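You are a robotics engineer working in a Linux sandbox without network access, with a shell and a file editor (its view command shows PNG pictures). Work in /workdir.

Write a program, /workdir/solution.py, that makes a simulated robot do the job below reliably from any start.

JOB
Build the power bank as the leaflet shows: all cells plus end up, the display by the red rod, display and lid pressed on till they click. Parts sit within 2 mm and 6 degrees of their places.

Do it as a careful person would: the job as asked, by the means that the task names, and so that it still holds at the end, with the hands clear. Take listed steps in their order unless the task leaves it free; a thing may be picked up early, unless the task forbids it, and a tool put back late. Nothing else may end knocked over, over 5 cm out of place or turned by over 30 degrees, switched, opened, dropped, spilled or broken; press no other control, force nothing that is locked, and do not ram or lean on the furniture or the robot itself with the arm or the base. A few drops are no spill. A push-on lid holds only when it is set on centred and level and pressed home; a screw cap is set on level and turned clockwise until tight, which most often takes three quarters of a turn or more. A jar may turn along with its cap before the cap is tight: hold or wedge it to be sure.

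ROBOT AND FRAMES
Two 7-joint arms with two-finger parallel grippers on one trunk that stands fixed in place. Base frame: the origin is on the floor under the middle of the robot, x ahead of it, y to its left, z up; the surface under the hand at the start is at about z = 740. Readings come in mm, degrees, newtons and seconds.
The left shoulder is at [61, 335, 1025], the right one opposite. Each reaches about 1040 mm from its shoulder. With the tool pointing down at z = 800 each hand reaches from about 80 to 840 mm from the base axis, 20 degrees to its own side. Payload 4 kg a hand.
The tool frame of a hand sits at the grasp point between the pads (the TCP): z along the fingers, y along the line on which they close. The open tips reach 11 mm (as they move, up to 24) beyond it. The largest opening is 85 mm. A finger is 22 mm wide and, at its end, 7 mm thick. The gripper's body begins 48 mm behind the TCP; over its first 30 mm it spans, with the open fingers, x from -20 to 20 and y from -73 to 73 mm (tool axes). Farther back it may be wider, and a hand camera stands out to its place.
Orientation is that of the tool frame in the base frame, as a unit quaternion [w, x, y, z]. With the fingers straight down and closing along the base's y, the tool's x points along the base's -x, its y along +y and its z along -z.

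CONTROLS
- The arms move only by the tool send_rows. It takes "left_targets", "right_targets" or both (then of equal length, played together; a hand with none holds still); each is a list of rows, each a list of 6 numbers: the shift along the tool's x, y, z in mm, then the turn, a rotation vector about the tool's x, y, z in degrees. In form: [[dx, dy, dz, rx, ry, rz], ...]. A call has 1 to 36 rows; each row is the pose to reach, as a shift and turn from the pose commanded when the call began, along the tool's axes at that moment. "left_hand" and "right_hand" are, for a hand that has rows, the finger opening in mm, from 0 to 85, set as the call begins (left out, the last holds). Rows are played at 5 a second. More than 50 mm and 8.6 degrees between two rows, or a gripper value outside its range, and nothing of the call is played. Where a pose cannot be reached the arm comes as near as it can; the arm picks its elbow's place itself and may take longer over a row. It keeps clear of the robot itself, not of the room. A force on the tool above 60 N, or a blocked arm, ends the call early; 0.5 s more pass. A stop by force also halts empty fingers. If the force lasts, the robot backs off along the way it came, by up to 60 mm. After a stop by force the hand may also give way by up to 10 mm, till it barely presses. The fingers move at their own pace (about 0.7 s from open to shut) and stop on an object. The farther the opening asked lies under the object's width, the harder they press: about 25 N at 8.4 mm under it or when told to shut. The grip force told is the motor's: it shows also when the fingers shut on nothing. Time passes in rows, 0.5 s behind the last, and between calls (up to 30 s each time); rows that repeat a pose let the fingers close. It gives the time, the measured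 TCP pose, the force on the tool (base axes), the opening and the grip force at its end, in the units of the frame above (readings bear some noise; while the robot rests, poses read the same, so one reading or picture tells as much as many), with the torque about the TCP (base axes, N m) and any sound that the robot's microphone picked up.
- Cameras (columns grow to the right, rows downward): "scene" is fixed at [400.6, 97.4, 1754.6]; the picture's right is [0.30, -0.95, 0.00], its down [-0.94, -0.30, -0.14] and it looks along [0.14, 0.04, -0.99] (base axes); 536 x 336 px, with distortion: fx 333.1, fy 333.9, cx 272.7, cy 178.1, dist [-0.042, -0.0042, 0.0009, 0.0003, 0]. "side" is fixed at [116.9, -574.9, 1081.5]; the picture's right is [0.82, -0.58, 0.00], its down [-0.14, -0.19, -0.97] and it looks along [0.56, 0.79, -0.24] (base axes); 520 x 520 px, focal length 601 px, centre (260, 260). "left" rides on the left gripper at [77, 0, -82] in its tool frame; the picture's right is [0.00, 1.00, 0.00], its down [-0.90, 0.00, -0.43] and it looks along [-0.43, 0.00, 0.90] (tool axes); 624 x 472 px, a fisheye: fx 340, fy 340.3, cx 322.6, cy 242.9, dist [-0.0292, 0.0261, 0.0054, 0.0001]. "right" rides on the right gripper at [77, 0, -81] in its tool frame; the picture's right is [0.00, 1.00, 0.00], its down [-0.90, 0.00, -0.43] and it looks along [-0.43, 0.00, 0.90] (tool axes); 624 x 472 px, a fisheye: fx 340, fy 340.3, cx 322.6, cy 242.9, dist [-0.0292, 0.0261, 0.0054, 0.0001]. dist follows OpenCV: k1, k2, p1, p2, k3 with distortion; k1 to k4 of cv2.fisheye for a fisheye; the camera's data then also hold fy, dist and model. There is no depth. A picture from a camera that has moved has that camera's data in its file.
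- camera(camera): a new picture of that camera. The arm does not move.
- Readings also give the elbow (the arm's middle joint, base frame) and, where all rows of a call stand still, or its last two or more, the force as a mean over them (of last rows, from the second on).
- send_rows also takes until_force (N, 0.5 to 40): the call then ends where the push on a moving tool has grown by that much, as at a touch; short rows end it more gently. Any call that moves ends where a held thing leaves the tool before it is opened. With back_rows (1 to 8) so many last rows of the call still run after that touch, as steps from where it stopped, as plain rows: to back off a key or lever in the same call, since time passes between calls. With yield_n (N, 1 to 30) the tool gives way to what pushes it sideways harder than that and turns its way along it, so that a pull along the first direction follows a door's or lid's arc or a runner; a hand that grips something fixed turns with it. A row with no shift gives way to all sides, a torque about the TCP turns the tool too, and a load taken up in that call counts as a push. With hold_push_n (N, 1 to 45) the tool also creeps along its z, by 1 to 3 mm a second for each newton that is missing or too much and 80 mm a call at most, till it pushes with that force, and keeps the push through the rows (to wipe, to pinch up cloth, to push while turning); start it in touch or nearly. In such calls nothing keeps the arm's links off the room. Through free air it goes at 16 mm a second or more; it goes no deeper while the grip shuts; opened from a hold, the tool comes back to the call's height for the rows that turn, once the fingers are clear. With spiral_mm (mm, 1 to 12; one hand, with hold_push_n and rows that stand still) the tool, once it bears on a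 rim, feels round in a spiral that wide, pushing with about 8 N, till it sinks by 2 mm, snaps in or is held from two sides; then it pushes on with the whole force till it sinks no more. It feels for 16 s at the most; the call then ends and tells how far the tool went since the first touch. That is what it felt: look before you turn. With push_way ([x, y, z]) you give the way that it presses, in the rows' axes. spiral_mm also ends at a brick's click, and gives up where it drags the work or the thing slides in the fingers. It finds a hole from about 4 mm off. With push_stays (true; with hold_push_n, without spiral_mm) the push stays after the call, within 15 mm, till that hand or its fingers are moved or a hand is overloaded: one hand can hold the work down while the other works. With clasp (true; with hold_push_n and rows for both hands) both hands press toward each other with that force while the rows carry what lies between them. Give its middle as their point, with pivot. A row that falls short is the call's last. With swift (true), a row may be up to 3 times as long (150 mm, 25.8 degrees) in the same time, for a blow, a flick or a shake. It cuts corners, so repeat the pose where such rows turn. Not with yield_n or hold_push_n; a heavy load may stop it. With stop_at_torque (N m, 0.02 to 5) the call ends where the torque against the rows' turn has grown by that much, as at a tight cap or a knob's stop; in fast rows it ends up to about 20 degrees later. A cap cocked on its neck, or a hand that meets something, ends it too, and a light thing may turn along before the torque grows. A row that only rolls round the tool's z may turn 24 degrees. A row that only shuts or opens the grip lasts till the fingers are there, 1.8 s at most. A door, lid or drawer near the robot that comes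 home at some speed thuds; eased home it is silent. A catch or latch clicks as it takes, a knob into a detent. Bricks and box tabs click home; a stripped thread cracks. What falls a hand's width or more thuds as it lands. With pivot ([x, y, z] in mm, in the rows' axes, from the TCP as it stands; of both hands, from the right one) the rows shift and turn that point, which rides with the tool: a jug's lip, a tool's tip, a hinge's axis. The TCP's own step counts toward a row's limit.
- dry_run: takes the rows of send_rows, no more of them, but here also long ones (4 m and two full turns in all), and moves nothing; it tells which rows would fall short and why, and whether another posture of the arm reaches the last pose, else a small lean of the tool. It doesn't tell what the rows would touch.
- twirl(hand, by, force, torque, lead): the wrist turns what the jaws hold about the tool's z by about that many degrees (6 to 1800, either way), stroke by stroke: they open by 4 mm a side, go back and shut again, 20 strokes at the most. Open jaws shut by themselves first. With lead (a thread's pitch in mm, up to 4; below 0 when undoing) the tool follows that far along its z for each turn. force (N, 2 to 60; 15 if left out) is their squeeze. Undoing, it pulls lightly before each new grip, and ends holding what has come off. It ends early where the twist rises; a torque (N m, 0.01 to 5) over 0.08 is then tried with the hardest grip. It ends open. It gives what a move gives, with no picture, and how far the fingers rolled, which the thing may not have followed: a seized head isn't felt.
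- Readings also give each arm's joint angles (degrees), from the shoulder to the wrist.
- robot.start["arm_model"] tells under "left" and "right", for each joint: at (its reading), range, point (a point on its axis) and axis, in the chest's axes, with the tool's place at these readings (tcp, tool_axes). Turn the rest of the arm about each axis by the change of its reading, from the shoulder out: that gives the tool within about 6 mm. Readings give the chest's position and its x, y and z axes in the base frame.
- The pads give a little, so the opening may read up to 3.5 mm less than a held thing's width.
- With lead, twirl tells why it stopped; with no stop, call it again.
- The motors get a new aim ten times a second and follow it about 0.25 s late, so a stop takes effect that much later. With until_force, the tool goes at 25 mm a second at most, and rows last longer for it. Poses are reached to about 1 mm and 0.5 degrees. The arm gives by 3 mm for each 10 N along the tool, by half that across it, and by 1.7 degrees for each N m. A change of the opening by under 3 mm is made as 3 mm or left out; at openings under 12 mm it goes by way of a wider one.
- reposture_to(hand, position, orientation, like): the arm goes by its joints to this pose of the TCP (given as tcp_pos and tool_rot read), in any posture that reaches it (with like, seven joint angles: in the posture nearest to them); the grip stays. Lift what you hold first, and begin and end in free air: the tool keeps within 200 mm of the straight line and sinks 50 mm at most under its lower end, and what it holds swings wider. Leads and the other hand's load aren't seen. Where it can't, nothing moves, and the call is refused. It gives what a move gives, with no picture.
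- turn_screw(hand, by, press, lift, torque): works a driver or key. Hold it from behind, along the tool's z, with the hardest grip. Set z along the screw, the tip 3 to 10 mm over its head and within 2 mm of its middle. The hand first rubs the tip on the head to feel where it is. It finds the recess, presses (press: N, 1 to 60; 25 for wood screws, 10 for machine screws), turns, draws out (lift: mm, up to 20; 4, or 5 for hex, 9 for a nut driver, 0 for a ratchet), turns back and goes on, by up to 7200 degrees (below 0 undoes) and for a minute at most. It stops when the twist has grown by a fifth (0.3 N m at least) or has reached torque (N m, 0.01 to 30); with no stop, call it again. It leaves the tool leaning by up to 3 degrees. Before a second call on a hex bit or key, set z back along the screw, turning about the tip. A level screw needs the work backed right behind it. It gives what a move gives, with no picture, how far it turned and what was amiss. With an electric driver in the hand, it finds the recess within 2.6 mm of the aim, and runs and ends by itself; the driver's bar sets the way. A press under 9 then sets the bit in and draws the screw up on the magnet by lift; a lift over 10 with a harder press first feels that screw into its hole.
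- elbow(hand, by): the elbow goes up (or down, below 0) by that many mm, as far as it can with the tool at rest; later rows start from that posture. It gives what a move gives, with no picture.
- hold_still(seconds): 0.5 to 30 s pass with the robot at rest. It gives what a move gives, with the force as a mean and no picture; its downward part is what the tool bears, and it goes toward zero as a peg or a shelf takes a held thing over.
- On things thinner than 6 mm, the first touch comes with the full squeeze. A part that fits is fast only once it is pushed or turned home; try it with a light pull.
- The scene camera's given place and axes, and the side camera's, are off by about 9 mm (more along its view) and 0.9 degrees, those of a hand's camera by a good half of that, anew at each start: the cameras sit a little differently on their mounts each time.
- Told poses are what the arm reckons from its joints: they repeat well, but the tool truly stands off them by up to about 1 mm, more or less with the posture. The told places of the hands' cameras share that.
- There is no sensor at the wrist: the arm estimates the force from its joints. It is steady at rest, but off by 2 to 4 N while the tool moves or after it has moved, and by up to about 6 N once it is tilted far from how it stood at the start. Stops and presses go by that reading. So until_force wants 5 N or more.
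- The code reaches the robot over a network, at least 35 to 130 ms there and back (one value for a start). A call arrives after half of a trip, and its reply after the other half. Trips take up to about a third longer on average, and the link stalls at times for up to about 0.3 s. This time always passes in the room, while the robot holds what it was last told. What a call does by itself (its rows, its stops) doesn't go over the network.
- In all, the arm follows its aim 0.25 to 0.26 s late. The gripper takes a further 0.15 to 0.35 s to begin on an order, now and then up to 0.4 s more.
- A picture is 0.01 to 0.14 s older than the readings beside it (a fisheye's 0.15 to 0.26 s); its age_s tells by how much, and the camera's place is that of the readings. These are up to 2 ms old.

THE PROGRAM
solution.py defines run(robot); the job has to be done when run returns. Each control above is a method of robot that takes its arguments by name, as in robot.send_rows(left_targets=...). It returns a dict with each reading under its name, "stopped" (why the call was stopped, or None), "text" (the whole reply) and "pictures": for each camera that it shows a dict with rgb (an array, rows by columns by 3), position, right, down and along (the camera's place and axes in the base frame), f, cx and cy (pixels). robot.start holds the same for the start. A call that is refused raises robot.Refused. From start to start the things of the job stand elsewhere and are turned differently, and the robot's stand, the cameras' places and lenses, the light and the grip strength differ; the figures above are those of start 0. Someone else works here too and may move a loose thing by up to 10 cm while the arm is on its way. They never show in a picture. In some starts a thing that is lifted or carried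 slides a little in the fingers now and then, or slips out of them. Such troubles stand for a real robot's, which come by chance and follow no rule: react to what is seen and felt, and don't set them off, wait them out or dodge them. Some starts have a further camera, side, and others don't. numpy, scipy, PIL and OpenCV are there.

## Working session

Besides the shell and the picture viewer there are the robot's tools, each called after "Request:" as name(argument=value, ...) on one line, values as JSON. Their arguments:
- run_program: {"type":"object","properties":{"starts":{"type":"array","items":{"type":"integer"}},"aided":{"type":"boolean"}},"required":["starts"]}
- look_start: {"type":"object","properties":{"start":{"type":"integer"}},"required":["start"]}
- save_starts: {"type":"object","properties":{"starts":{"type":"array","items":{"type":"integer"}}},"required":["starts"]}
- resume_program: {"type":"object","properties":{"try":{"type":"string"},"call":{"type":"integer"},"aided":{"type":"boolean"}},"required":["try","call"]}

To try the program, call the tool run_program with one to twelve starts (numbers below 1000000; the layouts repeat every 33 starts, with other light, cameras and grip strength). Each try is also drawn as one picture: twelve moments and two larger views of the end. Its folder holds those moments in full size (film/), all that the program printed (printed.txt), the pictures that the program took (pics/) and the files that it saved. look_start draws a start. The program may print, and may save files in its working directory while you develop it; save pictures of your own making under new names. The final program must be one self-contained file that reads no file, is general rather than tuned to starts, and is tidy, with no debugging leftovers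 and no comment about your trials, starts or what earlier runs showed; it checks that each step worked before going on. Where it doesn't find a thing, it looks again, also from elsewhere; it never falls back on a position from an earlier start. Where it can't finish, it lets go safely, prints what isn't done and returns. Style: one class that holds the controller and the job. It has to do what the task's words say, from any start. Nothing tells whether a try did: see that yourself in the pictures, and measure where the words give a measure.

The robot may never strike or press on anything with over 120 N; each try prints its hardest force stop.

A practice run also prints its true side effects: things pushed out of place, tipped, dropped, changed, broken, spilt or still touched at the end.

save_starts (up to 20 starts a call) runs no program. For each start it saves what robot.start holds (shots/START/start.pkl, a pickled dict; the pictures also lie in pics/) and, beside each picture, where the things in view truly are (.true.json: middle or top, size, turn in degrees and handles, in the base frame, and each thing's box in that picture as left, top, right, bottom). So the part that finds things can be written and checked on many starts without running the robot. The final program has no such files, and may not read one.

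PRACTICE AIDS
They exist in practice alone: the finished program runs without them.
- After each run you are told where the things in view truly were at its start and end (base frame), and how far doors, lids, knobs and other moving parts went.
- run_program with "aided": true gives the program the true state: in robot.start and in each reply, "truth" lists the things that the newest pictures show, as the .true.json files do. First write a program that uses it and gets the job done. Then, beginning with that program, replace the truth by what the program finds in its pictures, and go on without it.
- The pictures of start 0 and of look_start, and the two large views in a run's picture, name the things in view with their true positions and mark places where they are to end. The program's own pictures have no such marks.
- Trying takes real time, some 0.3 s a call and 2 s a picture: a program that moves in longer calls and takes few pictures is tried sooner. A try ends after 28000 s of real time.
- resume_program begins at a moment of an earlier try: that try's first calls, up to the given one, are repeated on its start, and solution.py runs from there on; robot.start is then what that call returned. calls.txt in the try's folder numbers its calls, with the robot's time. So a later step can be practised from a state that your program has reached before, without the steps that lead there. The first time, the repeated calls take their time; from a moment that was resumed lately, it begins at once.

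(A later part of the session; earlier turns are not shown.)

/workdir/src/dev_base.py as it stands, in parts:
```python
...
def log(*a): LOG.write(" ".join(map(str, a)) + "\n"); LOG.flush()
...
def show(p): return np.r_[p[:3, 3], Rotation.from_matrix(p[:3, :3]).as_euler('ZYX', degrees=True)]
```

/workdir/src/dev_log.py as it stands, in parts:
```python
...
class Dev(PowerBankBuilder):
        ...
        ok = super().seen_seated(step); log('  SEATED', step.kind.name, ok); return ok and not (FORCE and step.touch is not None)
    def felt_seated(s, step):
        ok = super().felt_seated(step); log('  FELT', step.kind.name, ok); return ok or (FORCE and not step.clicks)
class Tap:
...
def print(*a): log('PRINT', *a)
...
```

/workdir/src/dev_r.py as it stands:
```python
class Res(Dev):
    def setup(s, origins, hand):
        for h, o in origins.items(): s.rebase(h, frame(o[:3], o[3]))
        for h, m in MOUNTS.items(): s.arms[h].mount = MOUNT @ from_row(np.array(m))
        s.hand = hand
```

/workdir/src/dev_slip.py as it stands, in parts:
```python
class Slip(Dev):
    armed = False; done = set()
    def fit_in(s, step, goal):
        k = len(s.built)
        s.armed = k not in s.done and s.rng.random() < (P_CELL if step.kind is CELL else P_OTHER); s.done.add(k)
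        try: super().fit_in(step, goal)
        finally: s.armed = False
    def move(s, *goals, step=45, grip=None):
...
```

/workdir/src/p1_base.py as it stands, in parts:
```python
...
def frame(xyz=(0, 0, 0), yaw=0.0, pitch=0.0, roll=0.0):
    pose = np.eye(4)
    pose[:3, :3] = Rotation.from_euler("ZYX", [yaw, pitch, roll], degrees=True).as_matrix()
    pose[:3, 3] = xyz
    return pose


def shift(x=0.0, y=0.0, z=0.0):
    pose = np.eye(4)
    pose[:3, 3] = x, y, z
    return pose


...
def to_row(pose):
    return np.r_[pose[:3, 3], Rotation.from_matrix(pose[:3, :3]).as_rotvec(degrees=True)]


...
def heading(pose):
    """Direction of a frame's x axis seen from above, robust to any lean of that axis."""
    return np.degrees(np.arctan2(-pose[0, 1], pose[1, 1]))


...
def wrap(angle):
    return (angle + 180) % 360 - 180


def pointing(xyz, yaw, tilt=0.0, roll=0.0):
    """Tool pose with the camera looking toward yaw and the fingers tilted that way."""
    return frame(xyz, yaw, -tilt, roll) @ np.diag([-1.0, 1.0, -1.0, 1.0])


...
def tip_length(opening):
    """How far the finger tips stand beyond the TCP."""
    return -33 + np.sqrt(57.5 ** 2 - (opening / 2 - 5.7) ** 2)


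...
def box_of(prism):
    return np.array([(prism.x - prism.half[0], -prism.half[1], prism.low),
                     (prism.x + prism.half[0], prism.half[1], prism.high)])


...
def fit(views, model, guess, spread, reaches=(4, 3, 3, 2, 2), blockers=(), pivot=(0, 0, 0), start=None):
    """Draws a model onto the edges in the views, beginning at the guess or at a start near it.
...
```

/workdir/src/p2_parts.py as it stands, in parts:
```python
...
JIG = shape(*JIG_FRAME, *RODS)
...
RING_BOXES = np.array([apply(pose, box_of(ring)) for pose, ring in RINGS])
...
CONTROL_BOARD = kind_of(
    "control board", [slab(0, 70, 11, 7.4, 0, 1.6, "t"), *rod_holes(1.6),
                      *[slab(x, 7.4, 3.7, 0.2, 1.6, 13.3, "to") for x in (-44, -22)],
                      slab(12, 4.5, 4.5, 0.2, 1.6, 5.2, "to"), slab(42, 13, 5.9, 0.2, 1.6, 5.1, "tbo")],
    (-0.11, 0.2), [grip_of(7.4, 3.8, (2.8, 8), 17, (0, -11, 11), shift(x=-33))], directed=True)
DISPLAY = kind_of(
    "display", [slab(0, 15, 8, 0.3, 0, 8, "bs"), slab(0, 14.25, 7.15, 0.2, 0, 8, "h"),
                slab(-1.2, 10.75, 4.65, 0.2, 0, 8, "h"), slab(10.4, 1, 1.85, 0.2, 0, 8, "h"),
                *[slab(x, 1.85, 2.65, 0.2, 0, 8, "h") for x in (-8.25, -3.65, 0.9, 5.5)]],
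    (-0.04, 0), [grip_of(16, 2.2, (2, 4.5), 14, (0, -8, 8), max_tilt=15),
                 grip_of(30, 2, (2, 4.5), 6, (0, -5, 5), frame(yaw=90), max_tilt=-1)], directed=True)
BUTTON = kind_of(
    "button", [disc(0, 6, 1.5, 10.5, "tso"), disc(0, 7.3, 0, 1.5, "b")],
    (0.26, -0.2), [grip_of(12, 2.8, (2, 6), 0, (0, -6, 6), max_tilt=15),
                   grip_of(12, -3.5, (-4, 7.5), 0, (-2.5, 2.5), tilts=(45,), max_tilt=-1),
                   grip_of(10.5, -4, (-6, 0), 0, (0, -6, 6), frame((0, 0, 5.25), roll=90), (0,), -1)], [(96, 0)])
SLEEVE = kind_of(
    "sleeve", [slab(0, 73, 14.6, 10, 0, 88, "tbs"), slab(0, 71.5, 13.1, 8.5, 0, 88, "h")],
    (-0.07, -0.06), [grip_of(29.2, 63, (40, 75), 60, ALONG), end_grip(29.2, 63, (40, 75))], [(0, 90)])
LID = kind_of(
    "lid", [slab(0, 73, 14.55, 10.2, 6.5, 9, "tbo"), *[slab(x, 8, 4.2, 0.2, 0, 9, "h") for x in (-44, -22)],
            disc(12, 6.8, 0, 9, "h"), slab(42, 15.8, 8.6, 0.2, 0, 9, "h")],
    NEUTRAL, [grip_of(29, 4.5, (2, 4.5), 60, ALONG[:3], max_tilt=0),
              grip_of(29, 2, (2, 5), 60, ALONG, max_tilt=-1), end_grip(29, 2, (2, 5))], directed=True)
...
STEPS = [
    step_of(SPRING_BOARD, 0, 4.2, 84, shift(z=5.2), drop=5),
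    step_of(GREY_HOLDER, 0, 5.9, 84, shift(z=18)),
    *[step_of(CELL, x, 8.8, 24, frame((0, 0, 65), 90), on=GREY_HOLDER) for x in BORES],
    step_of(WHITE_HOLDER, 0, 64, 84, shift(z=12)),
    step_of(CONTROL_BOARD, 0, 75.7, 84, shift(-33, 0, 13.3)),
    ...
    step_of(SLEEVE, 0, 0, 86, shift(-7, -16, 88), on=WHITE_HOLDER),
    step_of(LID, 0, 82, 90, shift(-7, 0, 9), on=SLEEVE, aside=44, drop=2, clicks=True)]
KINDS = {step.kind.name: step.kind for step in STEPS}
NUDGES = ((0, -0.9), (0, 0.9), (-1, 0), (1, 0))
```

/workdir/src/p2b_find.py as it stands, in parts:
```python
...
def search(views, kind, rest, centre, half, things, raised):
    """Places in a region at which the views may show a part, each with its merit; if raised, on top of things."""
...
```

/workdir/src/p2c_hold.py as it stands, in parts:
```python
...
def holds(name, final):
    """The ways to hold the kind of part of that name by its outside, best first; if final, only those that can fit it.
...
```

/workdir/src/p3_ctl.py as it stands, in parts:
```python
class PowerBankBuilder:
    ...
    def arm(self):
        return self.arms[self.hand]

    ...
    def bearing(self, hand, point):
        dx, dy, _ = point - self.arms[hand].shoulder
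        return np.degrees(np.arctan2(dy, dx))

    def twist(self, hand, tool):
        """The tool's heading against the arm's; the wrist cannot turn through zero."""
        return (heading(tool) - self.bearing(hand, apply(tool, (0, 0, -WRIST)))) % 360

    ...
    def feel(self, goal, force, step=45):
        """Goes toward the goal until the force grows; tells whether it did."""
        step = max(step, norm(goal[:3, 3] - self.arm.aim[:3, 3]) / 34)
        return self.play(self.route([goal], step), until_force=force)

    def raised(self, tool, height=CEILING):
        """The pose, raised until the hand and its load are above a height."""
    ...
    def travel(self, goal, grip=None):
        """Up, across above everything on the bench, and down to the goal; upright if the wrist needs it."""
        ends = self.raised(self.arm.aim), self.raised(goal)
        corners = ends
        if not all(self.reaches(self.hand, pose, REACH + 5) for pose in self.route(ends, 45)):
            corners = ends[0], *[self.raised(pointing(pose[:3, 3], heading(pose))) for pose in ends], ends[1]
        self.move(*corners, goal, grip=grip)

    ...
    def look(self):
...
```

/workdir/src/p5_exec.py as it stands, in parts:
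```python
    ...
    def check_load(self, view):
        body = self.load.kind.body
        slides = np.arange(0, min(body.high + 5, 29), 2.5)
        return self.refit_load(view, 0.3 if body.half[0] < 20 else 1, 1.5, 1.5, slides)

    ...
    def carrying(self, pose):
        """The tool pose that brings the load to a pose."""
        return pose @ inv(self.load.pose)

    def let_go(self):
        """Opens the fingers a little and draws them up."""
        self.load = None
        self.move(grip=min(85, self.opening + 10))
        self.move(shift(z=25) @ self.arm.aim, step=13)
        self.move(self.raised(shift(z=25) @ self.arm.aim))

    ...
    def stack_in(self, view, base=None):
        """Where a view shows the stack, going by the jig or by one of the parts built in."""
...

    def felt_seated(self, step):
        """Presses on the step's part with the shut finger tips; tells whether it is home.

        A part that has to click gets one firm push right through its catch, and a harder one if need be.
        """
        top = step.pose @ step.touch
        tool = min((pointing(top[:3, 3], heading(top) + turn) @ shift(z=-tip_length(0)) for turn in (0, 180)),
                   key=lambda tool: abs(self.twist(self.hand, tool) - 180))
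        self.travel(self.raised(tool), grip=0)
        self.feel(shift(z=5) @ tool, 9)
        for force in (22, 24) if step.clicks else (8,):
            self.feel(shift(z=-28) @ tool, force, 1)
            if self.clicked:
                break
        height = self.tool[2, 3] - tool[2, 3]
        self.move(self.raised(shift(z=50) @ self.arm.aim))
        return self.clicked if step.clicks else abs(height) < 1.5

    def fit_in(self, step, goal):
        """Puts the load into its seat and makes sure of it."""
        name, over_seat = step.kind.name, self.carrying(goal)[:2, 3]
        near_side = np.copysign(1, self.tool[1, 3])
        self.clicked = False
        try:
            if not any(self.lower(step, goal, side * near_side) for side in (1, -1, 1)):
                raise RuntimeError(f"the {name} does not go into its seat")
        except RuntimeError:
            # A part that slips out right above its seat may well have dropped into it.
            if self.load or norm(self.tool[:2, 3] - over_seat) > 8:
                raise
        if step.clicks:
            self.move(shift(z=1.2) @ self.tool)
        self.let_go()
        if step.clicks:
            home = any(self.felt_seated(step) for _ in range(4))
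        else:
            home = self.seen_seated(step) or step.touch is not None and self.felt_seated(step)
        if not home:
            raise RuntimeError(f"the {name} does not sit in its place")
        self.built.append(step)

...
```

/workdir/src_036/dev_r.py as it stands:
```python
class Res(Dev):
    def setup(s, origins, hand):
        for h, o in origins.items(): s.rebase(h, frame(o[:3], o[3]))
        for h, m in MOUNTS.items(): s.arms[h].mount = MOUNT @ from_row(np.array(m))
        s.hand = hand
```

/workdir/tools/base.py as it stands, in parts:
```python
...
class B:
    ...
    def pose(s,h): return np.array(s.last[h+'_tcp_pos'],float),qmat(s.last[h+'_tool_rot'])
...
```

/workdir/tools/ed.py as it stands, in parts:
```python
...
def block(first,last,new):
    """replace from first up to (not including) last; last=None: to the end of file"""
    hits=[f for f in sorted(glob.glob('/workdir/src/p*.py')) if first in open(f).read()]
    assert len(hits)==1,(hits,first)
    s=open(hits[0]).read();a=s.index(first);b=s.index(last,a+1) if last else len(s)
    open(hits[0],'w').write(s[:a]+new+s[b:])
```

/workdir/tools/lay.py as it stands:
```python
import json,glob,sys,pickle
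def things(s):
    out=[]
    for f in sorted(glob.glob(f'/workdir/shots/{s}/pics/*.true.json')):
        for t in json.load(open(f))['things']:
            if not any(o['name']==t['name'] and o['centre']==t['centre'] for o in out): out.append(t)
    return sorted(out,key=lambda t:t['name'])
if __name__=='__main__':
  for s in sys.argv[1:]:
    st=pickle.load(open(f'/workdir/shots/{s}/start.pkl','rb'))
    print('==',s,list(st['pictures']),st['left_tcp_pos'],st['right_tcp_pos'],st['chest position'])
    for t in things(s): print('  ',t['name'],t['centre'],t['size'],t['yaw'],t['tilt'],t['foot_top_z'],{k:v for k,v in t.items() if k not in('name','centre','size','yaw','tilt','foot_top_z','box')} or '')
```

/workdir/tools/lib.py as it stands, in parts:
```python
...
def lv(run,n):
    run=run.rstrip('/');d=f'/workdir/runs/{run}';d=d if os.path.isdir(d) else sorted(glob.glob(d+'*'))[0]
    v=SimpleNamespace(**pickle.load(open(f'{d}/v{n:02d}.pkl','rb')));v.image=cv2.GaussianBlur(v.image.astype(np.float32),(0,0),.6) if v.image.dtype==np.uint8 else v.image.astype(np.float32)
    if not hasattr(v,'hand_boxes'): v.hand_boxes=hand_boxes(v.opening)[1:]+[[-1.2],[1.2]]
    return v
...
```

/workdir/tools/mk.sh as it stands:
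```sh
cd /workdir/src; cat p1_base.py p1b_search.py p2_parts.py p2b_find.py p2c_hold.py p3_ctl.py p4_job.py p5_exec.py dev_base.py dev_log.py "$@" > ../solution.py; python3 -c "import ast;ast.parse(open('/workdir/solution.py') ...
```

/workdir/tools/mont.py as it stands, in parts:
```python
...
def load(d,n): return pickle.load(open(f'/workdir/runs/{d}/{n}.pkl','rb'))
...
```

```bash
cd /workdir && sed -n 1168,1177p runs/041_start432/calls.txt; cat > src/dev_x.py <<'EOF'
MOUNTS = {'left': [1.17,-1.6,-5.65,0.09,0.53,0.17], 'right': [-0.58,1.6,-1.4,-0.34,0.17,0]}
def run(robot):
    s = Res(Tap(robot)); s.setup({'left': [570.01,131.03,755.98,-90.03], 'right': [571.04,130.4,757.39,-90.02]}, 'left')
    Dev.verbose = True
    s.built = STEPS[:13]
    try:
        step = STEPS[13]
        hold = [h for h in holds('lid', True) if h.name == (0, 0, 0, 0) or h.name == (0, 0, 0, 180)]
        at = frame((-0.2, -43.19, 100.96), 0.08)
        hold = min(hold, key=lambda h: abs(wrap(heading(at @ h.tool) - heading(s.tool))))
        s.load = SimpleNamespace(kind=LID, hold=hold, pose=inv(s.tool) @ at)
        view = s.look(); s.check_load(view)
        for base in (None, SLEEVE, CONTROL_BOARD, DISPLAY, BUTTON): log('STACK', base and base.name, show(s.stack_in(view, base) @ shift(z=88)))
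        seat = step.pose
        s.move(s.carrying(shift(z=11) @ seat), step=13)
        s.feel(s.carrying(shift(z=5) @ seat), 6, 1.5)
        for d in ((0.3, 0.4), (0, 0), (0, -0.5), (0, -1), (0, -1.5), (0, 0), (0, 0.5), (0, 1), (0, 1.5), (0, 0), (0.7, 0), (1.4, 0), (-0.7, 0), (-1.4, 0), (0, 0)):
            s.move(s.carrying(shift(*d, 5) @ seat), step=3)
            s.feel(s.carrying(shift(*d, -8) @ seat), 7, 1)
            log('REST', d, show(s.tool @ s.load.pose))
        s.move(s.carrying(shift(0, 0, 5) @ seat), step=3)
        s.check_load(s.look())
    except Exception:
        import traceback; log(traceback.format_exc())
EOF
bash tools/mk.sh dev_r.py dev_x.py
```

```text
1168 1979.0 s send_rows
1169 1984.4 s send_rows
1170 1988.4 s send_rows
1171 1989.5 s hold_still
1172 1989.7 s camera
1173 1991.5 s send_rows
1174 1994.7 s send_rows
1175 1995.7 s send_rows
1176 1997.3 s send_rows
1177 1998.5 s send_rows
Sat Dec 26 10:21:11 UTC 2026
```

Request:
resume_program(try="041_start432", call=1172, aided=true)

```text
start 432: the program ran to its end; ended at 2049 s after 37 calls; force stops 0; side effects: pb lid is still touched; picture: runs/044_start432/film.png
truly, at the start (base frame, mm): green spring board middle [680.0, -85.0, 755.0], turned -90.0 degrees; tall grey cell holder middle [640.0, 345.0, 755.0], turned -90.0 degrees; purple cell middle [440.0, -71.0, 772.0], turned 81.0 degrees; purple cell middle [510.0, -85.0, 778.0], turned -90.0 degrees; purple cell middle [510.0, -140.0, 778.0], turned -90.0 degrees; purple cell middle [568.0, -1.0, 778.0], turned 71.0 degrees; purple cell middle [565.0, -85.0, 778.0], turned -90.0 degrees; purple cell middle [565.0, -140.0, 778.0], turned -90.0 degrees; white cell holder middle [586.0, 433.0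, 752.0], turned 92.0 degrees; blue control board middle [623.0, -85.0, 760.0], turned -90.0 degrees; orange button middle [750.0, -192.0, 751.0], turned 34.0 degrees; aluminium sleeve middle [698.0, 280.0, 790.0], turned 106.0 degrees; charge display middle [733.0, -115.0, 750.0], turned -90.0 degrees; black port lid middle [493.0, 450.0, 750.0], turned 130.0 degrees; black end cap middle [570.0, 130.0, 795.0], turned -90.0 degrees; green job board middle [625.0, 130.0, 759.0], turned -90.0 degrees
truly, at the end (base frame, mm): green spring board middle [571.0, 131.0, 763.0], turned -90.0 degrees; tall grey cell holder middle [571.0, 131.0, 771.0], turned 90.0 degrees; purple cell middle [571.0, 163.0, 798.0], turned -129.0 degrees; purple cell middle [571.0, 79.0, 798.0], turned 35.0 degrees; purple cell middle [571.0, 183.0, 798.0], turned 60.0 degrees; purple cell middle [571.0, 100.0, 798.0], turned -147.0 degrees; purple cell middle [571.0, 121.0, 798.0], turned 120.0 degrees; purple cell middle [571.0, 142.0, 798.0], turned 123.0 degrees; white cell holder middle [571.0, 131.0, 827.0], turned 90.0 degrees; blue control board middle [571.0, 131.0, 839.0], turned -90.0 degrees; orange button middle [571.0, 119.0, 844.0], turned -165.0 degrees; aluminium sleeve middle [570.0, 131.0, 801.0], turned 90.0 degrees; charge display middle [571.0, 89.0, 842.0], turned -90.0 degrees; black port lid middle [570.0, 132.0, 847.0], turned -90.0 degrees; black end cap middle [570.0, 131.0, 795.0], turned -90.0 degrees; green job board middle [625.0, 130.0, 759.0], turned -90.0 degrees
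```

```bash
cd /workdir/runs/044_start432 && grep -v "^      T\|view\|    fit lid" log.txt | cut -c1-230
```

```text
  HAND lid [ 0.08 -0.22  0.12  0.04  0.11  0.03] 
    fit jig sc 0.91 n 51 pose [ 0.28 -0.12  0.01  0.04  0.    0.  ] d [ 0.28 -0.12  0.01  0.    0.    0.04]
STACK None [ 0.28 -0.12 88.01  0.04  0.    0.  ]
    fit jig sc 0.91 n 51 pose [ 0.28 -0.12  0.01  0.04  0.    0.  ] d [ 0.28 -0.12  0.01  0.    0.    0.04]
    fit sleeve sc 0.76 n 349 pose [ 0.25  0.28 -0.19 -0.34  0.1  -0.16] d [-0.04  0.41 -0.19 -0.16  0.1  -0.38]
STACK sleeve [ 0.4   0.52 87.81 -0.34  0.1  -0.16]
    fit jig sc 0.91 n 51 pose [ 0.28 -0.12  0.01  0.04  0.    0.  ] d [ 0.28 -0.12  0.01  0.    0.    0.04]
    fit control board sc 0.84 n 68 pose [ 0.92  0.01 75.8   0.01  0.05 -0.01] d [ 0.63  0.13  0.09 -0.01  0.05 -0.02]
STACK control board [ 0.93  0.01 88.1   0.01  0.05 -0.01]
    fit jig sc 0.91 n 51 pose [ 0.28 -0.12  0.01  0.04  0.    0.  ] d [ 0.28 -0.12  0.01  0.    0.    0.04]
    fit display sc 0.00 n 0 pose [42.28 -0.1  81.31  0.04  0.    0.  ] d [0. 0. 0. 0. 0. 0.]
STACK display [ 0.28 -0.12 88.01  0.04  0.    0.  ]
    fit jig sc 0.91 n 51 pose [ 0.28 -0.12  0.01  0.04  0.    0.  ] d [ 0.28 -0.12  0.01  0.    0.    0.04]
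    fit button sc 0.85 n 22 pose [12.96 -0.4  80.9   0.04  0.02  0.01] d [ 0.67 -0.28  0.19  0.01  0.02  0.  ]
STACK button [ 0.96 -0.41 88.21  0.04  0.02  0.01]
  mv l call 4 t 1994 [   0.23   -0.61  116.42 -179.48] e [-0.01 -0.63 -0.28] 6   F [0.2, -0.6, 1.5] o 29.3  load [ 0.12 -0.61 87.28  0.11 -0.22  0.04]
  mv l call 5 t 1995 [   0.23   -0.61  116.32 -179.48] e [ 0.3  -1.03 -0.18]    F [0.1, -0.6, 1.3] o 29.3  load [ 0.12 -0.61 87.18  0.11 -0.22  0.04]
  mv l call 6 t 1998 [   0.43   -0.01  112.82 -179.48] e [ 0.1  -0.44 -9.68] 7 STOP  F [0.1, 0.2, 2.7] o 29.3  load [ 0.36 -0.05 83.68  0.11 -0.3  -0.04]
REST (0.3, 0.4) [ 0.36 -0.05 83.68  0.11 -0.3  -0.04]
  mv l call 8 t 2002 [   0.53    0.09  112.62 -179.48] e [-0.3   0.06 -9.48] 7 STOP  F [-0.8, -0.2, 1.2] o 29.3  load [ 0.34 -0.08 83.48  0.11 -0.06 -0.28]
REST (0, 0) [ 0.34 -0.08 83.48  0.11 -0.06 -0.28]
  mv l call 10 t 2005 [   0.33   -0.31  112.62 -179.97] e [-0.1   0.16 -9.48] 7 STOP  F [0.1, -0.9, 1.2] o 29.3  load [ 0.18 -0.35 83.48 -0.38 -0.14 -0.04]
REST (0, -0.5) [ 0.18 -0.35 83.48 -0.38 -0.14 -0.04]
  mv l call 12 t 2008 [   0.33   -0.51  112.72 -179.57] e [-0.11  0.46 -9.58] 7 STOP  F [1.5, -1.1, 0.5] o 29.3  load [ 0.06 -0.51 83.58  0.03  0.11  0.04]
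REST (0, -1) [ 0.06 -0.51 83.58  0.03  0.11  0.04]
  mv l call 14 t 2012 [   0.43   -1.21  112.52 -179.57] e [-0.2   0.26 -9.38] 7 STOP  F [1.0, -0.7, 1.4] o 29.3  load [ 0.16 -1.21 83.38  0.03  0.11  0.04]
REST (0, -1.5) [ 0.16 -1.21 83.38  0.03  0.11  0.04]
  mv l call 16 t 2015 [   0.13   -0.81  112.52 -179.57] e [ 0.1  -0.84 -9.38] 7 STOP  F [0.9, -0.9, 1.6] o 29.3  load [-0.14 -0.81 83.38  0.03  0.11  0.04]
REST (0, 0) [-0.14 -0.81 83.38  0.03  0.11  0.04]
  mv l call 18 t 2019 [   0.23    0.29  112.62 -179.57] e [-0.   -0.24 -9.48] 7 STOP  F [-0.2, -1.0, 1.7] o 29.3  load [ 0.04  0.21 83.48  0.03 -0.06 -0.12]
REST (0, 0.5) [ 0.04  0.21 83.48  0.03 -0.06 -0.12]
  mv l call 20 t 2022 [   0.53    0.59  112.72 -179.57] e [-0.3  -0.44 -9.58] 7 STOP  F [-0.7, -1.6, 1.1] o 29.3  load [ 0.34  0.51 83.58  0.03 -0.06 -0.12]
REST (0, 1) [ 0.34  0.51 83.58  0.03 -0.06 -0.12]
  mv l call 22 t 2026 [   0.53    1.49  112.62 -179.65] e [-0.3  -0.04 -9.48] 7 STOP  F [-3.1, -1.1, 0.8] o 29.3  load [ 0.34  1.24 83.48 -0.05 -0.06 -0.44]
REST (0, 1.5) [ 0.34  1.24 83.48 -0.05 -0.06 -0.44]
  mv l call 24 t 2029 [   0.03    0.29  112.82 -179.65] e [ 0.2   0.26 -9.68] 7 STOP  F [-0.7, -0.9, 1.5] o 29.3  load [-0.16  0.37 83.68 -0.05 -0.06  0.2 ]
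REST (0, 0) [-0.16  0.37 83.68 -0.05 -0.06  0.2 ]
  mv l call 26 t 2033 [   0.53   -0.01  112.52 -179.81] e [ 0.4  -0.04 -9.38] 7 STOP  F [0.4, -0.2, 0.0] o 29.3  load [ 0.38 -0.05 83.38 -0.21 -0.14 -0.04]
REST (0.7, 0) [ 0.38 -0.05 83.38 -0.21 -0.14 -0.04]
  mv l call 28 t 2036 [   1.13    0.19  112.82 -179.32] e [ 0.5   0.16 -9.68] 7 STOP  F [-0.8, -0.6, 1.0] o 29.3  load [ 0.86  0.19 83.68  0.27  0.11  0.04]
REST (1.4, 0) [ 0.86  0.19 83.68  0.27  0.11  0.04]
  mv l call 30 t 2039 [   0.33   -0.01  112.52 -179.81] e [-0.8  -0.05 -9.38] 7 STOP  F [-1.9, -1.1, 1.2] o 29.3  load [ 0.14 -0.09 83.38 -0.21 -0.06 -0.12]
REST (-0.7, 0) [ 0.14 -0.09 83.38 -0.21 -0.06 -0.12]
  mv l call 32 t 2043 [  -0.27   -0.21  112.52 -179.57] e [-0.9  -0.25 -9.38] 7 STOP  F [-1.7, -3.1, 0.2] o 29.3  load [-0.42 -0.25 83.38  0.03 -0.14 -0.04]
REST (-1.4, 0) [-0.42 -0.25 83.38  0.03 -0.14 -0.04]
  mv l call 33 t 2044 [  -1.47    0.59  115.32 -179.56] e [1.68 0.58 0.82]    F [-2.5, -2.0, -2.4] o 29.3  load [-1.87  0.63 86.18  0.03  0.35  0.12]
  mv l call 34 t 2046 [   0.13   -0.01  112.92 -179.56] e [ 0.1  -0.04 -9.78] 7 STOP  F [-1.7, -1.4, 0.7] o 28.9  load [-0.18  0.03 83.78  0.03  0.19  0.12]
REST (0, 0) [-0.18  0.03 83.78  0.03  0.19  0.12]
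  mv l call 35 t 2048 [  -1.27   -0.51  115.32 -179.56] e [ 1.49 -0.52  0.82]    F [-1.3, -1.6, -1.7] o 28.9  load [-1.58 -0.47 86.18  0.03  0.19  0.12]
  HAND lid [ 0.05 -0.   -0.16  0.   -0.21  0.21] 
```

```bash
cd /workdir && cat > src/dev_x.py <<'EOF'
MOUNTS = {'left': [1.17,-1.6,-5.65,0.09,0.53,0.17], 'right': [-0.58,1.6,-1.4,-0.34,0.17,0]}
def run(robot):
    s = Res(Tap(robot)); s.setup({'left': [570.01,131.03,755.98,-90.03], 'right': [571.04,130.4,757.39,-90.02]}, 'left')
    Dev.verbose = False
    s.built = STEPS[:13]
    try:
        step = STEPS[13]
        hold = [h for h in holds('lid', True) if h.name == (0, 0, 0, 0) or h.name == (0, 0, 0, 180)]
        at = frame((-0.2, -43.19, 100.96), 0.08)
        hold = min(hold, key=lambda h: abs(wrap(heading(at @ h.tool) - heading(s.tool))))
        s.load = SimpleNamespace(kind=LID, hold=hold, pose=inv(s.tool) @ at)
        view = s.look(); s.check_load(view)
        seat = shift(0.6, 0.1) @ step.pose
        s.move(s.carrying(shift(z=11) @ seat), step=13)
        s.feel(s.carrying(shift(z=0.5) @ seat), 6, 1.5)
        s.move(shift(z=1.2) @ s.tool); s.let_go()
        top = step.pose @ step.touch
        tool = min((pointing(top[:3, 3], heading(top) + turn) @ shift(z=-tip_length(0)) for turn in (0, 180)), key=lambda tool: abs(s.twist(s.hand, tool) - 180))
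        s.travel(s.raised(tool), grip=0); s.feel(shift(z=5) @ tool, 9)
        s.feel(shift(z=-28) @ tool, 6, 1)
        at = s.tool
        for k in range(1, 17):
            p = shift(z=-k) @ at
            s.reading = s.robot.send_rows(left_targets=[to_row(inv(s.arm.aim) @ p).tolist()] * 3); s.arm.aim = p
            log('P', k, show(s.tool)[:3], s.reading['left_wrist_force'], s.reading.get('heard'))
        s.reading = s.robot.send_rows(left_targets=[to_row(inv(s.arm.aim) @ shift(z=4) @ at).tolist()] * 3); s.arm.aim = shift(z=4) @ at
        s.feel(shift(z=-28) @ tool, 6, 1)
        s.move(s.raised(shift(z=50) @ s.arm.aim), grip=85); s.look()
    except Exception:
        import traceback; log(traceback.format_exc())
EOF
bash tools/mk.sh dev_r.py dev_x.py
```

```text
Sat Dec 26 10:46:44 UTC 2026
```

Request:
resume_program(try="041_start432", call=1172, aided=true)

```text
start 432: the program ran to its end; ended at 2036 s after 33 calls; force stops 0; side effects: none; picture: runs/045_start432/film.png
truly, at the start (base frame, mm): green spring board middle [680.0, -85.0, 755.0], turned -90.0 degrees; tall grey cell holder middle [640.0, 345.0, 755.0], turned -90.0 degrees; purple cell middle [440.0, -71.0, 772.0], turned 81.0 degrees; purple cell middle [510.0, -85.0, 778.0], turned -90.0 degrees; purple cell middle [510.0, -140.0, 778.0], turned -90.0 degrees; purple cell middle [568.0, -1.0, 778.0], turned 71.0 degrees; purple cell middle [565.0, -85.0, 778.0], turned -90.0 degrees; purple cell middle [565.0, -140.0, 778.0], turned -90.0 degrees; white cell holder middle [586.0, 433.0, 752.0], turned 92.0 degrees; blue control board middle [623.0, -85.0, 760.0], turned -90.0 degrees; orange button middle [750.0, -192.0, 751.0], turned 34.0 degrees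; aluminium sleeve middle [698.0, 280.0, 790.0], turned 106.0 degrees; charge display middle [733.0, -115.0, 750.0], turned -90.0 degrees; black port lid middle [493.0, 450.0, 750.0], turned 130.0 degrees; black end cap middle [570.0, 130.0, 795.0], turned -90.0 degrees; green job board middle [625.0, 130.0, 759.0], turned -90.0 degrees
truly, at the end (base frame, mm): blue control board middle [571.0, 130.0, 839.0], turned -90.0 degrees; orange button middle [571.0, 118.0, 844.0], turned -163.0 degrees; aluminium sleeve middle [571.0, 130.0, 801.0], turned 90.0 degrees; charge display middle [571.0, 88.0, 842.0], turned -90.0 degrees; black port lid middle [570.0, 130.0, 843.0], turned -90.0 degrees; black end cap middle [570.0, 130.0, 795.0], turned -90.0 degrees; green job board middle [625.0, 130.0, 759.0], turned -90.0 degrees; power bank leaflet middle [912.0, 193.0, 873.0], turned -88.0 degrees
```

```bash
cd /workdir/runs/045_start432 && grep -v "^      T\|view\|    fit lid" log.txt | cut -c1-230
```

```text
  HAND lid [-0.02  0.07  0.02  0.06  0.11  0.02] 
  mv l call 4 t 1995 [   0.63   -0.11  112.62 -179.48] e [ 0.19 -0.25 -0.98] 6   F [0.3, -0.3, 3.7] o 29.3  load [ 0.56 -0.16 83.48  0.1  -0.29 -0.02]
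  mv l call 5 t 1996 [   0.53   -0.31  113.22 -179.48] e [ 0.1 -0.2  0.6]    F [1.1, -0.3, 1.0] o 29.3  load [ 0.42 -0.32 84.08  0.1  -0.21  0.06]
  mv l call 6 t 1997 [   0.53   -0.31  113.32 -179.48] e [ 0.07 -0.13  0.3 ]    F [0.8, -0.2, 1.2] o 39.1  load None
  mv l call 8 t 1999 [   0.23   -0.41  163.72 -179.48] e [ 0.45 -0.07  0.05]    F [0.3, -1.8, -2.0] o 39.1  load None
  mv l call 9 t 2005 [ -5.87  -0.11 135.02  -0.05] e [ 1.13  0.11 -0.8 ]    F [1.0, -0.6, -1.0] o 0.0  load None
  mv l call 10 t 2006 [ -6.67  -0.11 134.72   0.19] e [ 0.33  0.11 -0.5 ]    F [0.7, -0.4, -1.2] o 0.0  load None
  mv l call 11 t 2008 [ -7.27   0.19 120.02   0.19] e [-0.27 -0.19  0.2 ] 9   F [-0.6, 0.0, 1.2] o 0.0  load None
  mv l call 12 t 2010 [ -6.97   0.39 117.02   0.19] e [  0.03  -0.39 -29.8 ] 6 STOP  F [-1.0, 0.5, 1.9] o 0.0  load None
P 1 [ -6.77   0.19 116.92] [-0.2, 0.7, 3.1] None
P 2 [ -6.77   0.29 116.92] [-0.5, 0.7, 4.8] None
P 3 [ -6.67   0.59 116.82] [-0.9, 0.9, 6.4] None
P 4 [ -6.67   0.79 116.72] [-1.7, 0.2, 7.6] None
P 5 [ -6.67   0.59 116.72] [-1.0, -0.6, 8.7] None
P 6 [ -6.67   0.59 116.62] [-1.1, -0.4, 10.0] None
P 7 [ -6.57   0.79 116.62] [-1.4, -0.3, 11.5] None
P 8 [ -6.57   0.79 116.32] [-1.8, -0.1, 13.2] None
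P 9 [ -6.47   1.09 116.22] [-2.2, 0.1, 14.7] None
P 10 [ -6.47   1.39 116.02] [-2.7, 0.4, 16.0] None
P 11 [ -6.47   1.19 115.92] [-1.9, 0.6, 16.2] None
P 12 [ -6.67   1.29 115.32] [-3.1, 0.7, 17.3] snap
P 13 [ -6.67   1.09 115.32] [-2.1, 0.7, 19.1] None
P 14 [ -6.67   1.39 115.32] [-3.5, 0.8, 21.0] None
P 15 [ -6.67   1.29 115.22] [-3.2, 1.2, 22.4] None
P 16 [ -6.67   1.29 115.22] [-3.2, 1.2, 22.4] None
  mv l call 30 t 2033 [ -7.07   0.19 115.62   0.19] e [ -0.07  -0.19 -28.4 ] 6 STOP  F [-0.5, -0.8, -0.1] o 0.0  load None
```

```bash
cd /workdir/tools && export OMP_NUM_THREADS=1 OPENBLAS_NUM_THREADS=1; cat > t_x.py <<'EOF'
from lib import *
import re
def nums(s): return [float(x) for x in re.findall(r'-?\d+\.?\d*',s)]
for d in sorted(g for p in ('039','040','041') for g in glob.glob('/workdir/runs/'+p+'_start*')):
    L=open(d+'/log.txt').read().splitlines()
    i=[k for k,l in enumerate(L) if l.startswith('  LOWER lid')]
    if not i: continue
    n=[int(l.split()[1]) for l in L[:i[-1]] if l.startswith('  view')][-1]
    v=lv(os.path.basename(d),n)
    def bl(but): return [(shift(), RING_BOXES)]+[(s.pose, box_of(s.kind.body)+[[-.3],[.3]]) for s in STEPS[:13] if s is not but]+[(v.tool@v.load[1],box_of(LID.body)+[[-.3],[.3]])]
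    jig=fit([v], JIG, shift(), (1, 1, 0.5, 0.1, 0.1, 0.4), (4, 3, 2, 2), bl(None)).pose
    out=[]
    for st in (STEPS[12],STEPS[9],STEPS[10]):
        f=fit([v], st.kind.model, jig@st.pose,(0.7, 0.7, 0.5, 0.3, 0.3, 0.4), (4, 3, 2, 2), bl(st))
        p=show(f.pose@inv(st.pose)@shift(z=82)); out.append('%s(%.1f %.1f y%.1f sc%.2f n%d)'%(st.kind.name[:4],p[0],p[1],p[3],f.score,sum(len(m.points) for m in f.matches)))
    pre=[l for l in L[i[-1]:] if re.search(r'\] 9 ',l)][0]
    pr=[l for l in L[i[-1]:] if re.search(r'\] (22|24) ',l)]
    a,b=nums(pre.split('[')[1]),nums(pr[0].split('[')[1])
    print(d[-3:],v.hand[0],'side%+d'%np.sign(v.tool[1,3]),'jig(%.1f %.1f)'%tuple(jig[:2,3]),*out,'presses',len(pr),'z%.1f'%b[2],'drift %.1f %.1f'%(b[0]-a[0],b[1]-a[1]))
EOF
python3 t_x.py
```

```text
363 l side-1 jig(0.1 -0.3) slee(-0.1 0.1 y-0.3 sc0.78 n340) cont(0.4 0.1 y-0.1 sc0.61 n9) disp(0.7 0.2 y-0.1 sc0.63 n194) presses 1 z115.3 drift 0.4 1.0
364 l side-1 jig(0.0 -0.3) slee(-0.2 0.4 y-0.0 sc0.84 n335) cont(0.3 0.2 y0.0 sc0.78 n68) disp(0.0 -0.3 y0.1 sc0.00 n0) presses 1 z115.2 drift 0.0 0.1
365 l side-1 jig(0.3 0.2) slee(-0.2 0.7 y0.1 sc0.78 n353) cont(0.5 0.9 y-0.0 sc0.81 n68) disp(0.3 0.2 y0.1 sc0.00 n0) presses 1 z115.8 drift 0.8 1.9
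366 l side-1 jig(0.2 -0.9) slee(-0.2 -1.3 y-0.1 sc0.54 n434) cont(0.3 -0.6 y-0.2 sc0.59 n68) disp(0.2 -0.9 y-0.2 sc0.00 n0) presses 1 z115.3 drift -0.1 0.8
369 l side-1 jig(0.3 -0.2) slee(0.2 0.7 y0.1 sc0.71 n350) cont(0.2 -0.1 y-0.1 sc0.74 n8) disp(0.3 0.7 y-0.2 sc0.65 n194) presses 1 z115.5 drift 0.1 0.7
370 l side-1 jig(0.1 0.0) slee(0.3 0.9 y-0.1 sc0.74 n349) cont(-0.3 0.4 y-0.2 sc0.83 n10) disp(-0.2 0.6 y-0.1 sc0.61 n194) presses 2 z116.7 drift 0.6 0.6
371 l side-1 jig(0.4 0.1) slee(-0.1 0.6 y-0.2 sc0.79 n423) cont(0.0 0.4 y-0.0 sc0.85 n68) disp(0.4 0.1 y0.1 sc0.00 n0) presses 1 z115.7 drift 0.5 0.7
372 l side-1 jig(0.5 -0.4) slee(1.1 0.0 y-0.1 sc0.64 n339) cont(0.8 0.2 y0.0 sc0.85 n68) disp(0.5 -0.4 y0.1 sc0.00 n0) presses 1 z114.8 drift 0.0 1.1
373 l side-1 jig(0.4 -0.2) slee(0.2 0.6 y-0.2 sc0.75 n341) cont(0.1 0.3 y-0.1 sc0.87 n68) disp(0.4 -0.2 y0.1 sc0.00 n0) presses 1 z115.5 drift 0.0 1.2
375 l side-1 jig(0.4 -0.4) slee(1.0 0.1 y-0.0 sc0.73 n339) cont(0.8 0.4 y0.0 sc0.84 n68) disp(0.4 -0.4 y0.1 sc0.00 n0) presses 1 z115.0 drift -0.3 0.9
376 l side-1 jig(0.1 -0.4) slee(0.4 -0.8 y0.1 sc0.45 n345) cont(-0.1 0.2 y0.0 sc0.85 n68) disp(0.1 -0.4 y0.0 sc0.00 n0) presses 1 z115.2 drift -0.0 1.0
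400 l side-1 jig(0.4 -0.2) slee(0.5 0.2 y-0.2 sc0.68 n331) cont(0.2 0.3 y-0.0 sc0.87 n68) disp(0.4 -0.2 y0.1 sc0.00 n0) presses 1 z115.5 drift 0.7 1.5
418 l side-1 jig(0.3 -0.4) slee(0.3 0.1 y-0.0 sc0.81 n348) cont(0.4 0.3 y-0.0 sc0.84 n68) disp(0.3 -0.4 y0.0 sc0.00 n0) presses 1 z115.4 drift 0.3 0.7
420 l side-1 jig(0.2 -0.3) slee(0.9 0.4 y-0.1 sc0.77 n340) cont(0.3 0.1 y-0.0 sc0.82 n68) disp(0.2 -0.3 y-0.0 sc0.00 n0) presses 2 z116.5 drift 0.2 1.3
422 l side-1 jig(-0.1 -0.4) slee(0.2 0.3 y0.1 sc0.80 n340) cont(0.0 0.4 y-0.0 sc0.85 n68) disp(-0.1 -0.4 y-0.1 sc0.00 n0) presses 1 z115.2 drift -0.1 0.6
423 l side-1 jig(0.0 -0.2) slee(0.1 0.4 y-0.1 sc0.77 n414) cont(-0.1 0.2 y0.1 sc0.87 n68) disp(0.0 -0.2 y0.1 sc0.00 n0) presses 1 z115.6 drift -0.8 0.9
424 l side-1 jig(0.4 -0.2) slee(0.3 0.5 y-0.1 sc0.75 n327) cont(0.4 -0.1 y0.0 sc0.56 n68) disp(0.4 -0.2 y0.1 sc0.00 n0) presses 1 z115.5 drift 0.3 0.9
425 l side-1 jig(0.2 -0.1) slee(0.2 -0.5 y0.1 sc0.50 n416) cont(0.2 -0.0 y0.0 sc0.56 n68) disp(0.2 -0.1 y0.0 sc0.00 n0) presses 1 z115.5 drift 0.1 0.9
426 l side-1 jig(-0.1 -0.1) slee(0.1 0.4 y-0.0 sc0.74 n333) cont(-0.1 0.3 y-0.1 sc0.84 n68) disp(-0.1 -0.1 y-0.0 sc0.00 n0) presses 1 z115.3 drift 0.0 0.8
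427 l side-1 jig(0.3 -0.0) slee(0.3 -0.1 y0.1 sc0.72 n419) cont(-0.1 -0.1 y0.2 sc0.86 n68) disp(0.3 -0.0 y0.2 sc0.00 n0) presses 1 z115.5 drift -0.2 1.1
428 l side-1 jig(0.1 -0.3) slee(-0.3 0.3 y0.3 sc0.83 n334) cont(0.3 0.2 y-0.0 sc0.88 n68) disp(0.1 -0.3 y0.1 sc0.00 n0) presses 3 z116.7 drift -0.2 1.4
432 l side-1 jig(0.2 -0.0) slee(0.4 0.7 y-0.3 sc0.77 n347) cont(0.9 0.1 y-0.0 sc0.85 n68) disp(0.2 -0.0 y0.0 sc0.00 n0) presses 1 z117.0 drift 0.3 1.1
450 l side-1 jig(0.2 -0.3) slee(0.4 0.1 y0.1 sc0.76 n354) cont(-0.3 0.4 y-0.0 sc0.84 n68) disp(0.2 -0.3 y0.1 sc0.00 n0) presses 1 z115.2 drift 0.2 1.4
453 l side-1 jig(0.1 -0.3) slee(0.2 0.3 y0.3 sc0.74 n331) cont(0.2 0.5 y-0.1 sc0.82 n68) disp(0.1 -0.3 y0.0 sc0.00 n0) presses 1 z115.0 drift 0.9 1.1
```

```bash
cd /workdir/runs; cat /tmp/slips.py; python3 /tmp/slips.py 033 034 035 036 037 038 039 040 | cut -c1-200; python3 - <<'EOF'
import re,glob
def nums(s): return [float(x) for x in re.findall(r'-?\d+\.?\d*',s)]
for d in sorted(g for p in ('039','040','041') for g in glob.glob(p+'_start*')):
    L=open(d+'/log.txt').read().splitlines()
    for k,l in enumerate(L):
        if re.search(r'\] 22 ',l) and l.startswith('  mv r'):
            a,b=nums(L[k-1].split('[')[1]),nums(l.split('[')[1]); print(d[-3:],'%.1f %.1f'%(b[0]-a[0],b[1]-a[1]),end='; ')
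EOF
```

```text
import re,glob,sys
def nums(s): return [float(x) for x in re.findall(r'-?\d+\.?\d*',s)]
for d in sorted(g for p in sys.argv[1:] for g in glob.glob(p+'_start*')):
    L=open(d+'/log.txt').read().splitlines();last=None;out=[]
    for i,l in enumerate(L):
        if l.startswith('PLAN'): plan=l
        if 'REVIEW' in l and 'True' in l: src=nums(l.split('[')[1])[:2]
        if l.startswith('  mv'): last=l
        if 'slipped' in l:
            p=nums(last.split('[')[1])[:3];k=l.split('the ')[1].split(' slipped')[0]
            out.append(f"{k}({src[0]:.0f},{src[1]:.0f})->({p[0]:.0f},{p[1]:.0f},z{p[2]:.0f})")
    if out: print(d[:3],d[9:],'FAIL' if any('Not fitted' in l for l in L) else 'ok  ',' '.join(out))
036 334 FAIL cell(169,-107)->(162,-164,z138)
036 341 ok   cell(101,-29)->(-40,-50,z176)
036 344 ok   cell(229,-42)->(51,-50,z177) cell(326,-27)->(202,-37,z176) display(245,163)->(125,89,z137)
036 346 FAIL lid(-221,-100)->(-0,-39,z130)
036 347 ok   sleeve(-273,174)->(-227,155,z197)
036 350 ok   cell(160,-5)->(71,-27,z176)
037 357 FAIL cell(248,-11)->(161,-23,z177) cell(215,-60)->(212,-59,z176)
038 334 ok   cell(198,-37)->(105,-45,z78)
038 344 ok   cell(178,-130)->(-53,-59,z114)
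038 346 ok   cell(148,-98)->(70,-83,z77) cell(215,-60)->(-52,-57,z160) button(319,87)->(13,58,z127)
038 347 ok   spring board(215,110)->(53,72,z136) cell(307,-9)->(209,-29,z77)
039 363 ok   cell(160,-5)->(108,-29,z100)
039 365 ok   cell(270,-60)->(-31,-55,z134)
039 366 ok   cell(202,-128)->(44,-83,z78) cell(215,-4)->(131,-22,z89) cell(-32,101)->(27,100,z57) white holder(-303,15)->(-1,55,z115) white holder(-3,55)->(-127,-81,z27) white holder(-180,-32)->(-163,
040 401 FAIL cell(160,-5)->(138,-13,z90) cell(337,-39)->(38,-56,z154) cell(32,-55)->(32,-55,z83)
040 411 FAIL cell(216,-60)->(137,-58,z90) cell(179,-113)->(52,-74,z78)
040 418 ok   lid(-234,-104)->(-99,-71,z77)
040 420 ok   button(93,126)->(59,92,z45)
040 423 ok   cell(215,-5)->(122,-30,z89) cell(235,-44)->(182,-24,z35)
365 -0.9 1.1; 366 -1.2 0.8; 369 -0.9 0.4; 371 -0.4 0.8; 376 -0.4 0.8; 400 -0.8 1.8; 423 -0.3 1.2; 426 -0.6 0.8; 428 -1.1 1.3; 444 -0.7 1.9; 450 -0.7 1.6; 453 -0.5 0.1; 
```

```bash
cd /workdir/tools; cat pl.py; cat drop.py
```

```text
from lib import *
KIND={s.kind.name:s.kind for s in STEPS}
FLIP=int(os.environ.get('FLIP',0))
def world(s):
    st=pickle.load(open(f'/workdir/shots/{s}/start.pkl','rb'))
    B=PowerBankBuilder(SimpleNamespace(start=st));T=things(s)
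    c=[t for t in T if t['name']=='black end cap'][0]['centre'];J=frame((*c[:2],756.5),-90)
    for h in B.arms: B.rebase(h,J)
    for t in T:
        if t['name'] in NAMES:
            k=KIND[NAMES[t['name']]];rest=k.rests[1 if t['tilt']>60 else 0];h=(13.3 if k is CONTROL_BOARD else k.body.high)
            G=[g for g in settled(inv(J)@frame(t["centre"],t["yaw"]),rest.foot,[])]
            g=min(G,key=lambda g:abs(lean(g)-(t['tilt'] if rest.upright else 0))+abs(apply(J@g@rest.pose,(0,0,h/2))[2]-t['centre'][2]))
            B.loose.append(SimpleNamespace(kind=k,rest=rest,pose=g@frame(yaw=FLIP*(not rest.upright))@rest.pose,spot=g@frame(yaw=FLIP*(not rest.upright)),t=t,views=[]))
            if rest.upright and abs(lean(g)-t['tilt'])>2.5: print('  settle',s,k.name,t['tilt'],[round(lean(g),1) for g in G])
    return B
def d(p):
    if p.push is not None: return 'SHOVE'+p.hand[0]+str(p.push.round())+str(show(p.part.pose@p.hold.approach).round())
    if p.hold.swings: return '*'+p.hand[0]+str(p.hold.name)
    n,o,t,y=p.hold.name;r=p.hold.roll
    return ('*' if p.moved else '')+p.hand[0]+"'"*n+(f"t{t}" if t else '')+(f"o{o}" if o else '')+(f"r{r}" if r else '')
if __name__=='__main__':
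  for s in map(int,sys.argv[1:]):
    B=world(s);out=[];t0=time.time()
    for step in STEPS:
        txt=''
        for k in range(4):
            q=B.choose(step)
            if not q: txt+='NONE:'+step.kind.name;p=[p for p in B.loose if p.kind is step.kind][0];break
            p=q.part;B.hand=q.hand;txt+=('' if p.kind is step.kind else p.kind.name)+d(q)
            if not q.moved: break
            vars(p).update(vars(q.moved));txt+='>'
        out.append(txt);B.loose=[o for o in B.loose if o is not p];B.built.append(step)
    print(s,' '.join(out[:2]),'|',' '.join(out[2:8]),'|',' '.join(out[8:]),f'{time.time()-t0:.0f}s',flush=True)
from pl import *
# planner on random landings: drop.py KIND REST N seed
kind=KINDS[sys.argv[1]];rest=kind.rests[int(sys.argv[2])];rng=np.random.default_rng(int(sys.argv[4]));n=0;fails=0
while n<int(sys.argv[3]):
    s=int(rng.integers(33));B=world(s);k=int(rng.choice([i for i,st in enumerate(STEPS) if st.kind is kind]))
    for st in STEPS[:k]:
        c=[p for p in B.loose if p.kind is st.kind];B.loose=without(B.loose,c[rng.integers(len(c))])
    B.built=STEPS[:k];c=[p for p in B.loose if p.kind is kind];p=c[rng.integers(len(c))];B.loose=without(B.loose,p)
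    u=rng.random();xy=p.spot[:2,3]*u+np.array([0,40*rng.choice([-1,1])])*(1-u)+rng.normal(0,30,2);spot=frame((*xy,0),rng.uniform(0,360))
    if len(sys.argv)>5: spot=frame((rng.normal(0,25),rng.choice([-1,1])*rng.uniform(33,55),0),rng.choice([0,180])+rng.normal(0,5));xy=spot[:2,3]
    th=B.surroundings(B.loose);G=[g for g in settled(spot,rest.foot,th) if clearance(g@rest.pose,(box_of(kind.body)+[[.3],[-.3]])[None],solids(th+GROUND))>-.1]
    if not G: continue
    g=min(G,key=lambda g:g[2,3]);q=placed(kind,rest,g)
    if kind is CELL and lean(g)>.5: continue
    gap=clearance(q.pose,box_of(kind.body)[None],solids(th))
    if gap>20 or (len(sys.argv)>5 and lean(g)>1): continue
    B.loose=[o for o in B.loose if o.kind is not kind or np.hypot(*(o.spot[:2,3]-xy))<0]+[q] if kind is not CELL else B.loose+[q]
    n+=1;t0=time.time();pl=B.plan_for(q,without(B.loose,q))
    if not pl:
        B2=[o for o in B.loose if o.kind is not kind or o is q];old=B.loose;B.loose=B2;pl=B.choose(STEPS[k]);B.loose=old;tag='(later)'
    else: tag=''
    fails+=not pl
    print(s,k,show(g).round(),'gap %.0f'%gap,tag,pl and (pl.part.kind.name,d(pl),round(pl.cost),pl.moved and pl.moved.rest.upright or ''),'%.0fs'%(time.time()-t0),flush=True)
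print('fails',fails,n)
```

```bash
cd /workdir; cat > /tmp/e1.py <<'EOF'
import sys; sys.path.insert(0,'/workdir/tools'); from ed import *
block('    def felt_seated(self, step):','    def fit_in(', '''    def felt_seated(self, step, nudge=(0, 0)):
        """Presses on the step's part with the shut finger tips; tells whether it is home.

        A part that has to click gets one firm push right through its catch, and a harder one if need be.
        The push slants toward the shoulder as far as the arm gives the other way, and by the nudge.
        """
        top = step.pose @ step.touch
        tool = min((pointing(top[:3, 3], heading(top) + turn) @ shift(z=-tip_length(0)) for turn in (0, 180)),
                   key=lambda tool: abs(self.twist(self.hand, tool) - 180))
        slant = 2 * np.array(nudge) - 2.2 * frame(yaw=self.bearing(self.hand, top[:3, 3]))[:2, 0]
        self.travel(self.raised(tool), grip=0)
        self.feel(shift(z=5) @ tool, 9)
        for force in (22, 24) if step.clicks else (8,):
            self.feel(shift(*slant, -28) @ tool, force, 1)
            height = self.tool[2, 3] - tool[2, 3]
            home = self.clicked and height < 1 if step.clicks else abs(height) < 1.5
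            if home:
                break
        self.move(self.raised(shift(z=50) @ self.arm.aim))
        return home

''')
rep('home = any(self.felt_seated(step) for _ in range(4))','home = any(self.felt_seated(step, nudge) for nudge in ((0, 0), *NUDGES))')
rep('shift(-7, 0, 9), on=SLEEVE, aside=44','shift(-7, 0, 9), on=CONTROL_BOARD, aside=44')
rep('''    def felt_seated(s, step):
        ok = super().felt_seated(step);''','''    def felt_seated(s, step, *a):
        ok = super().felt_seated(step, *a);''')
EOF
python3 /tmp/e1.py
```

```text
(no output)
```

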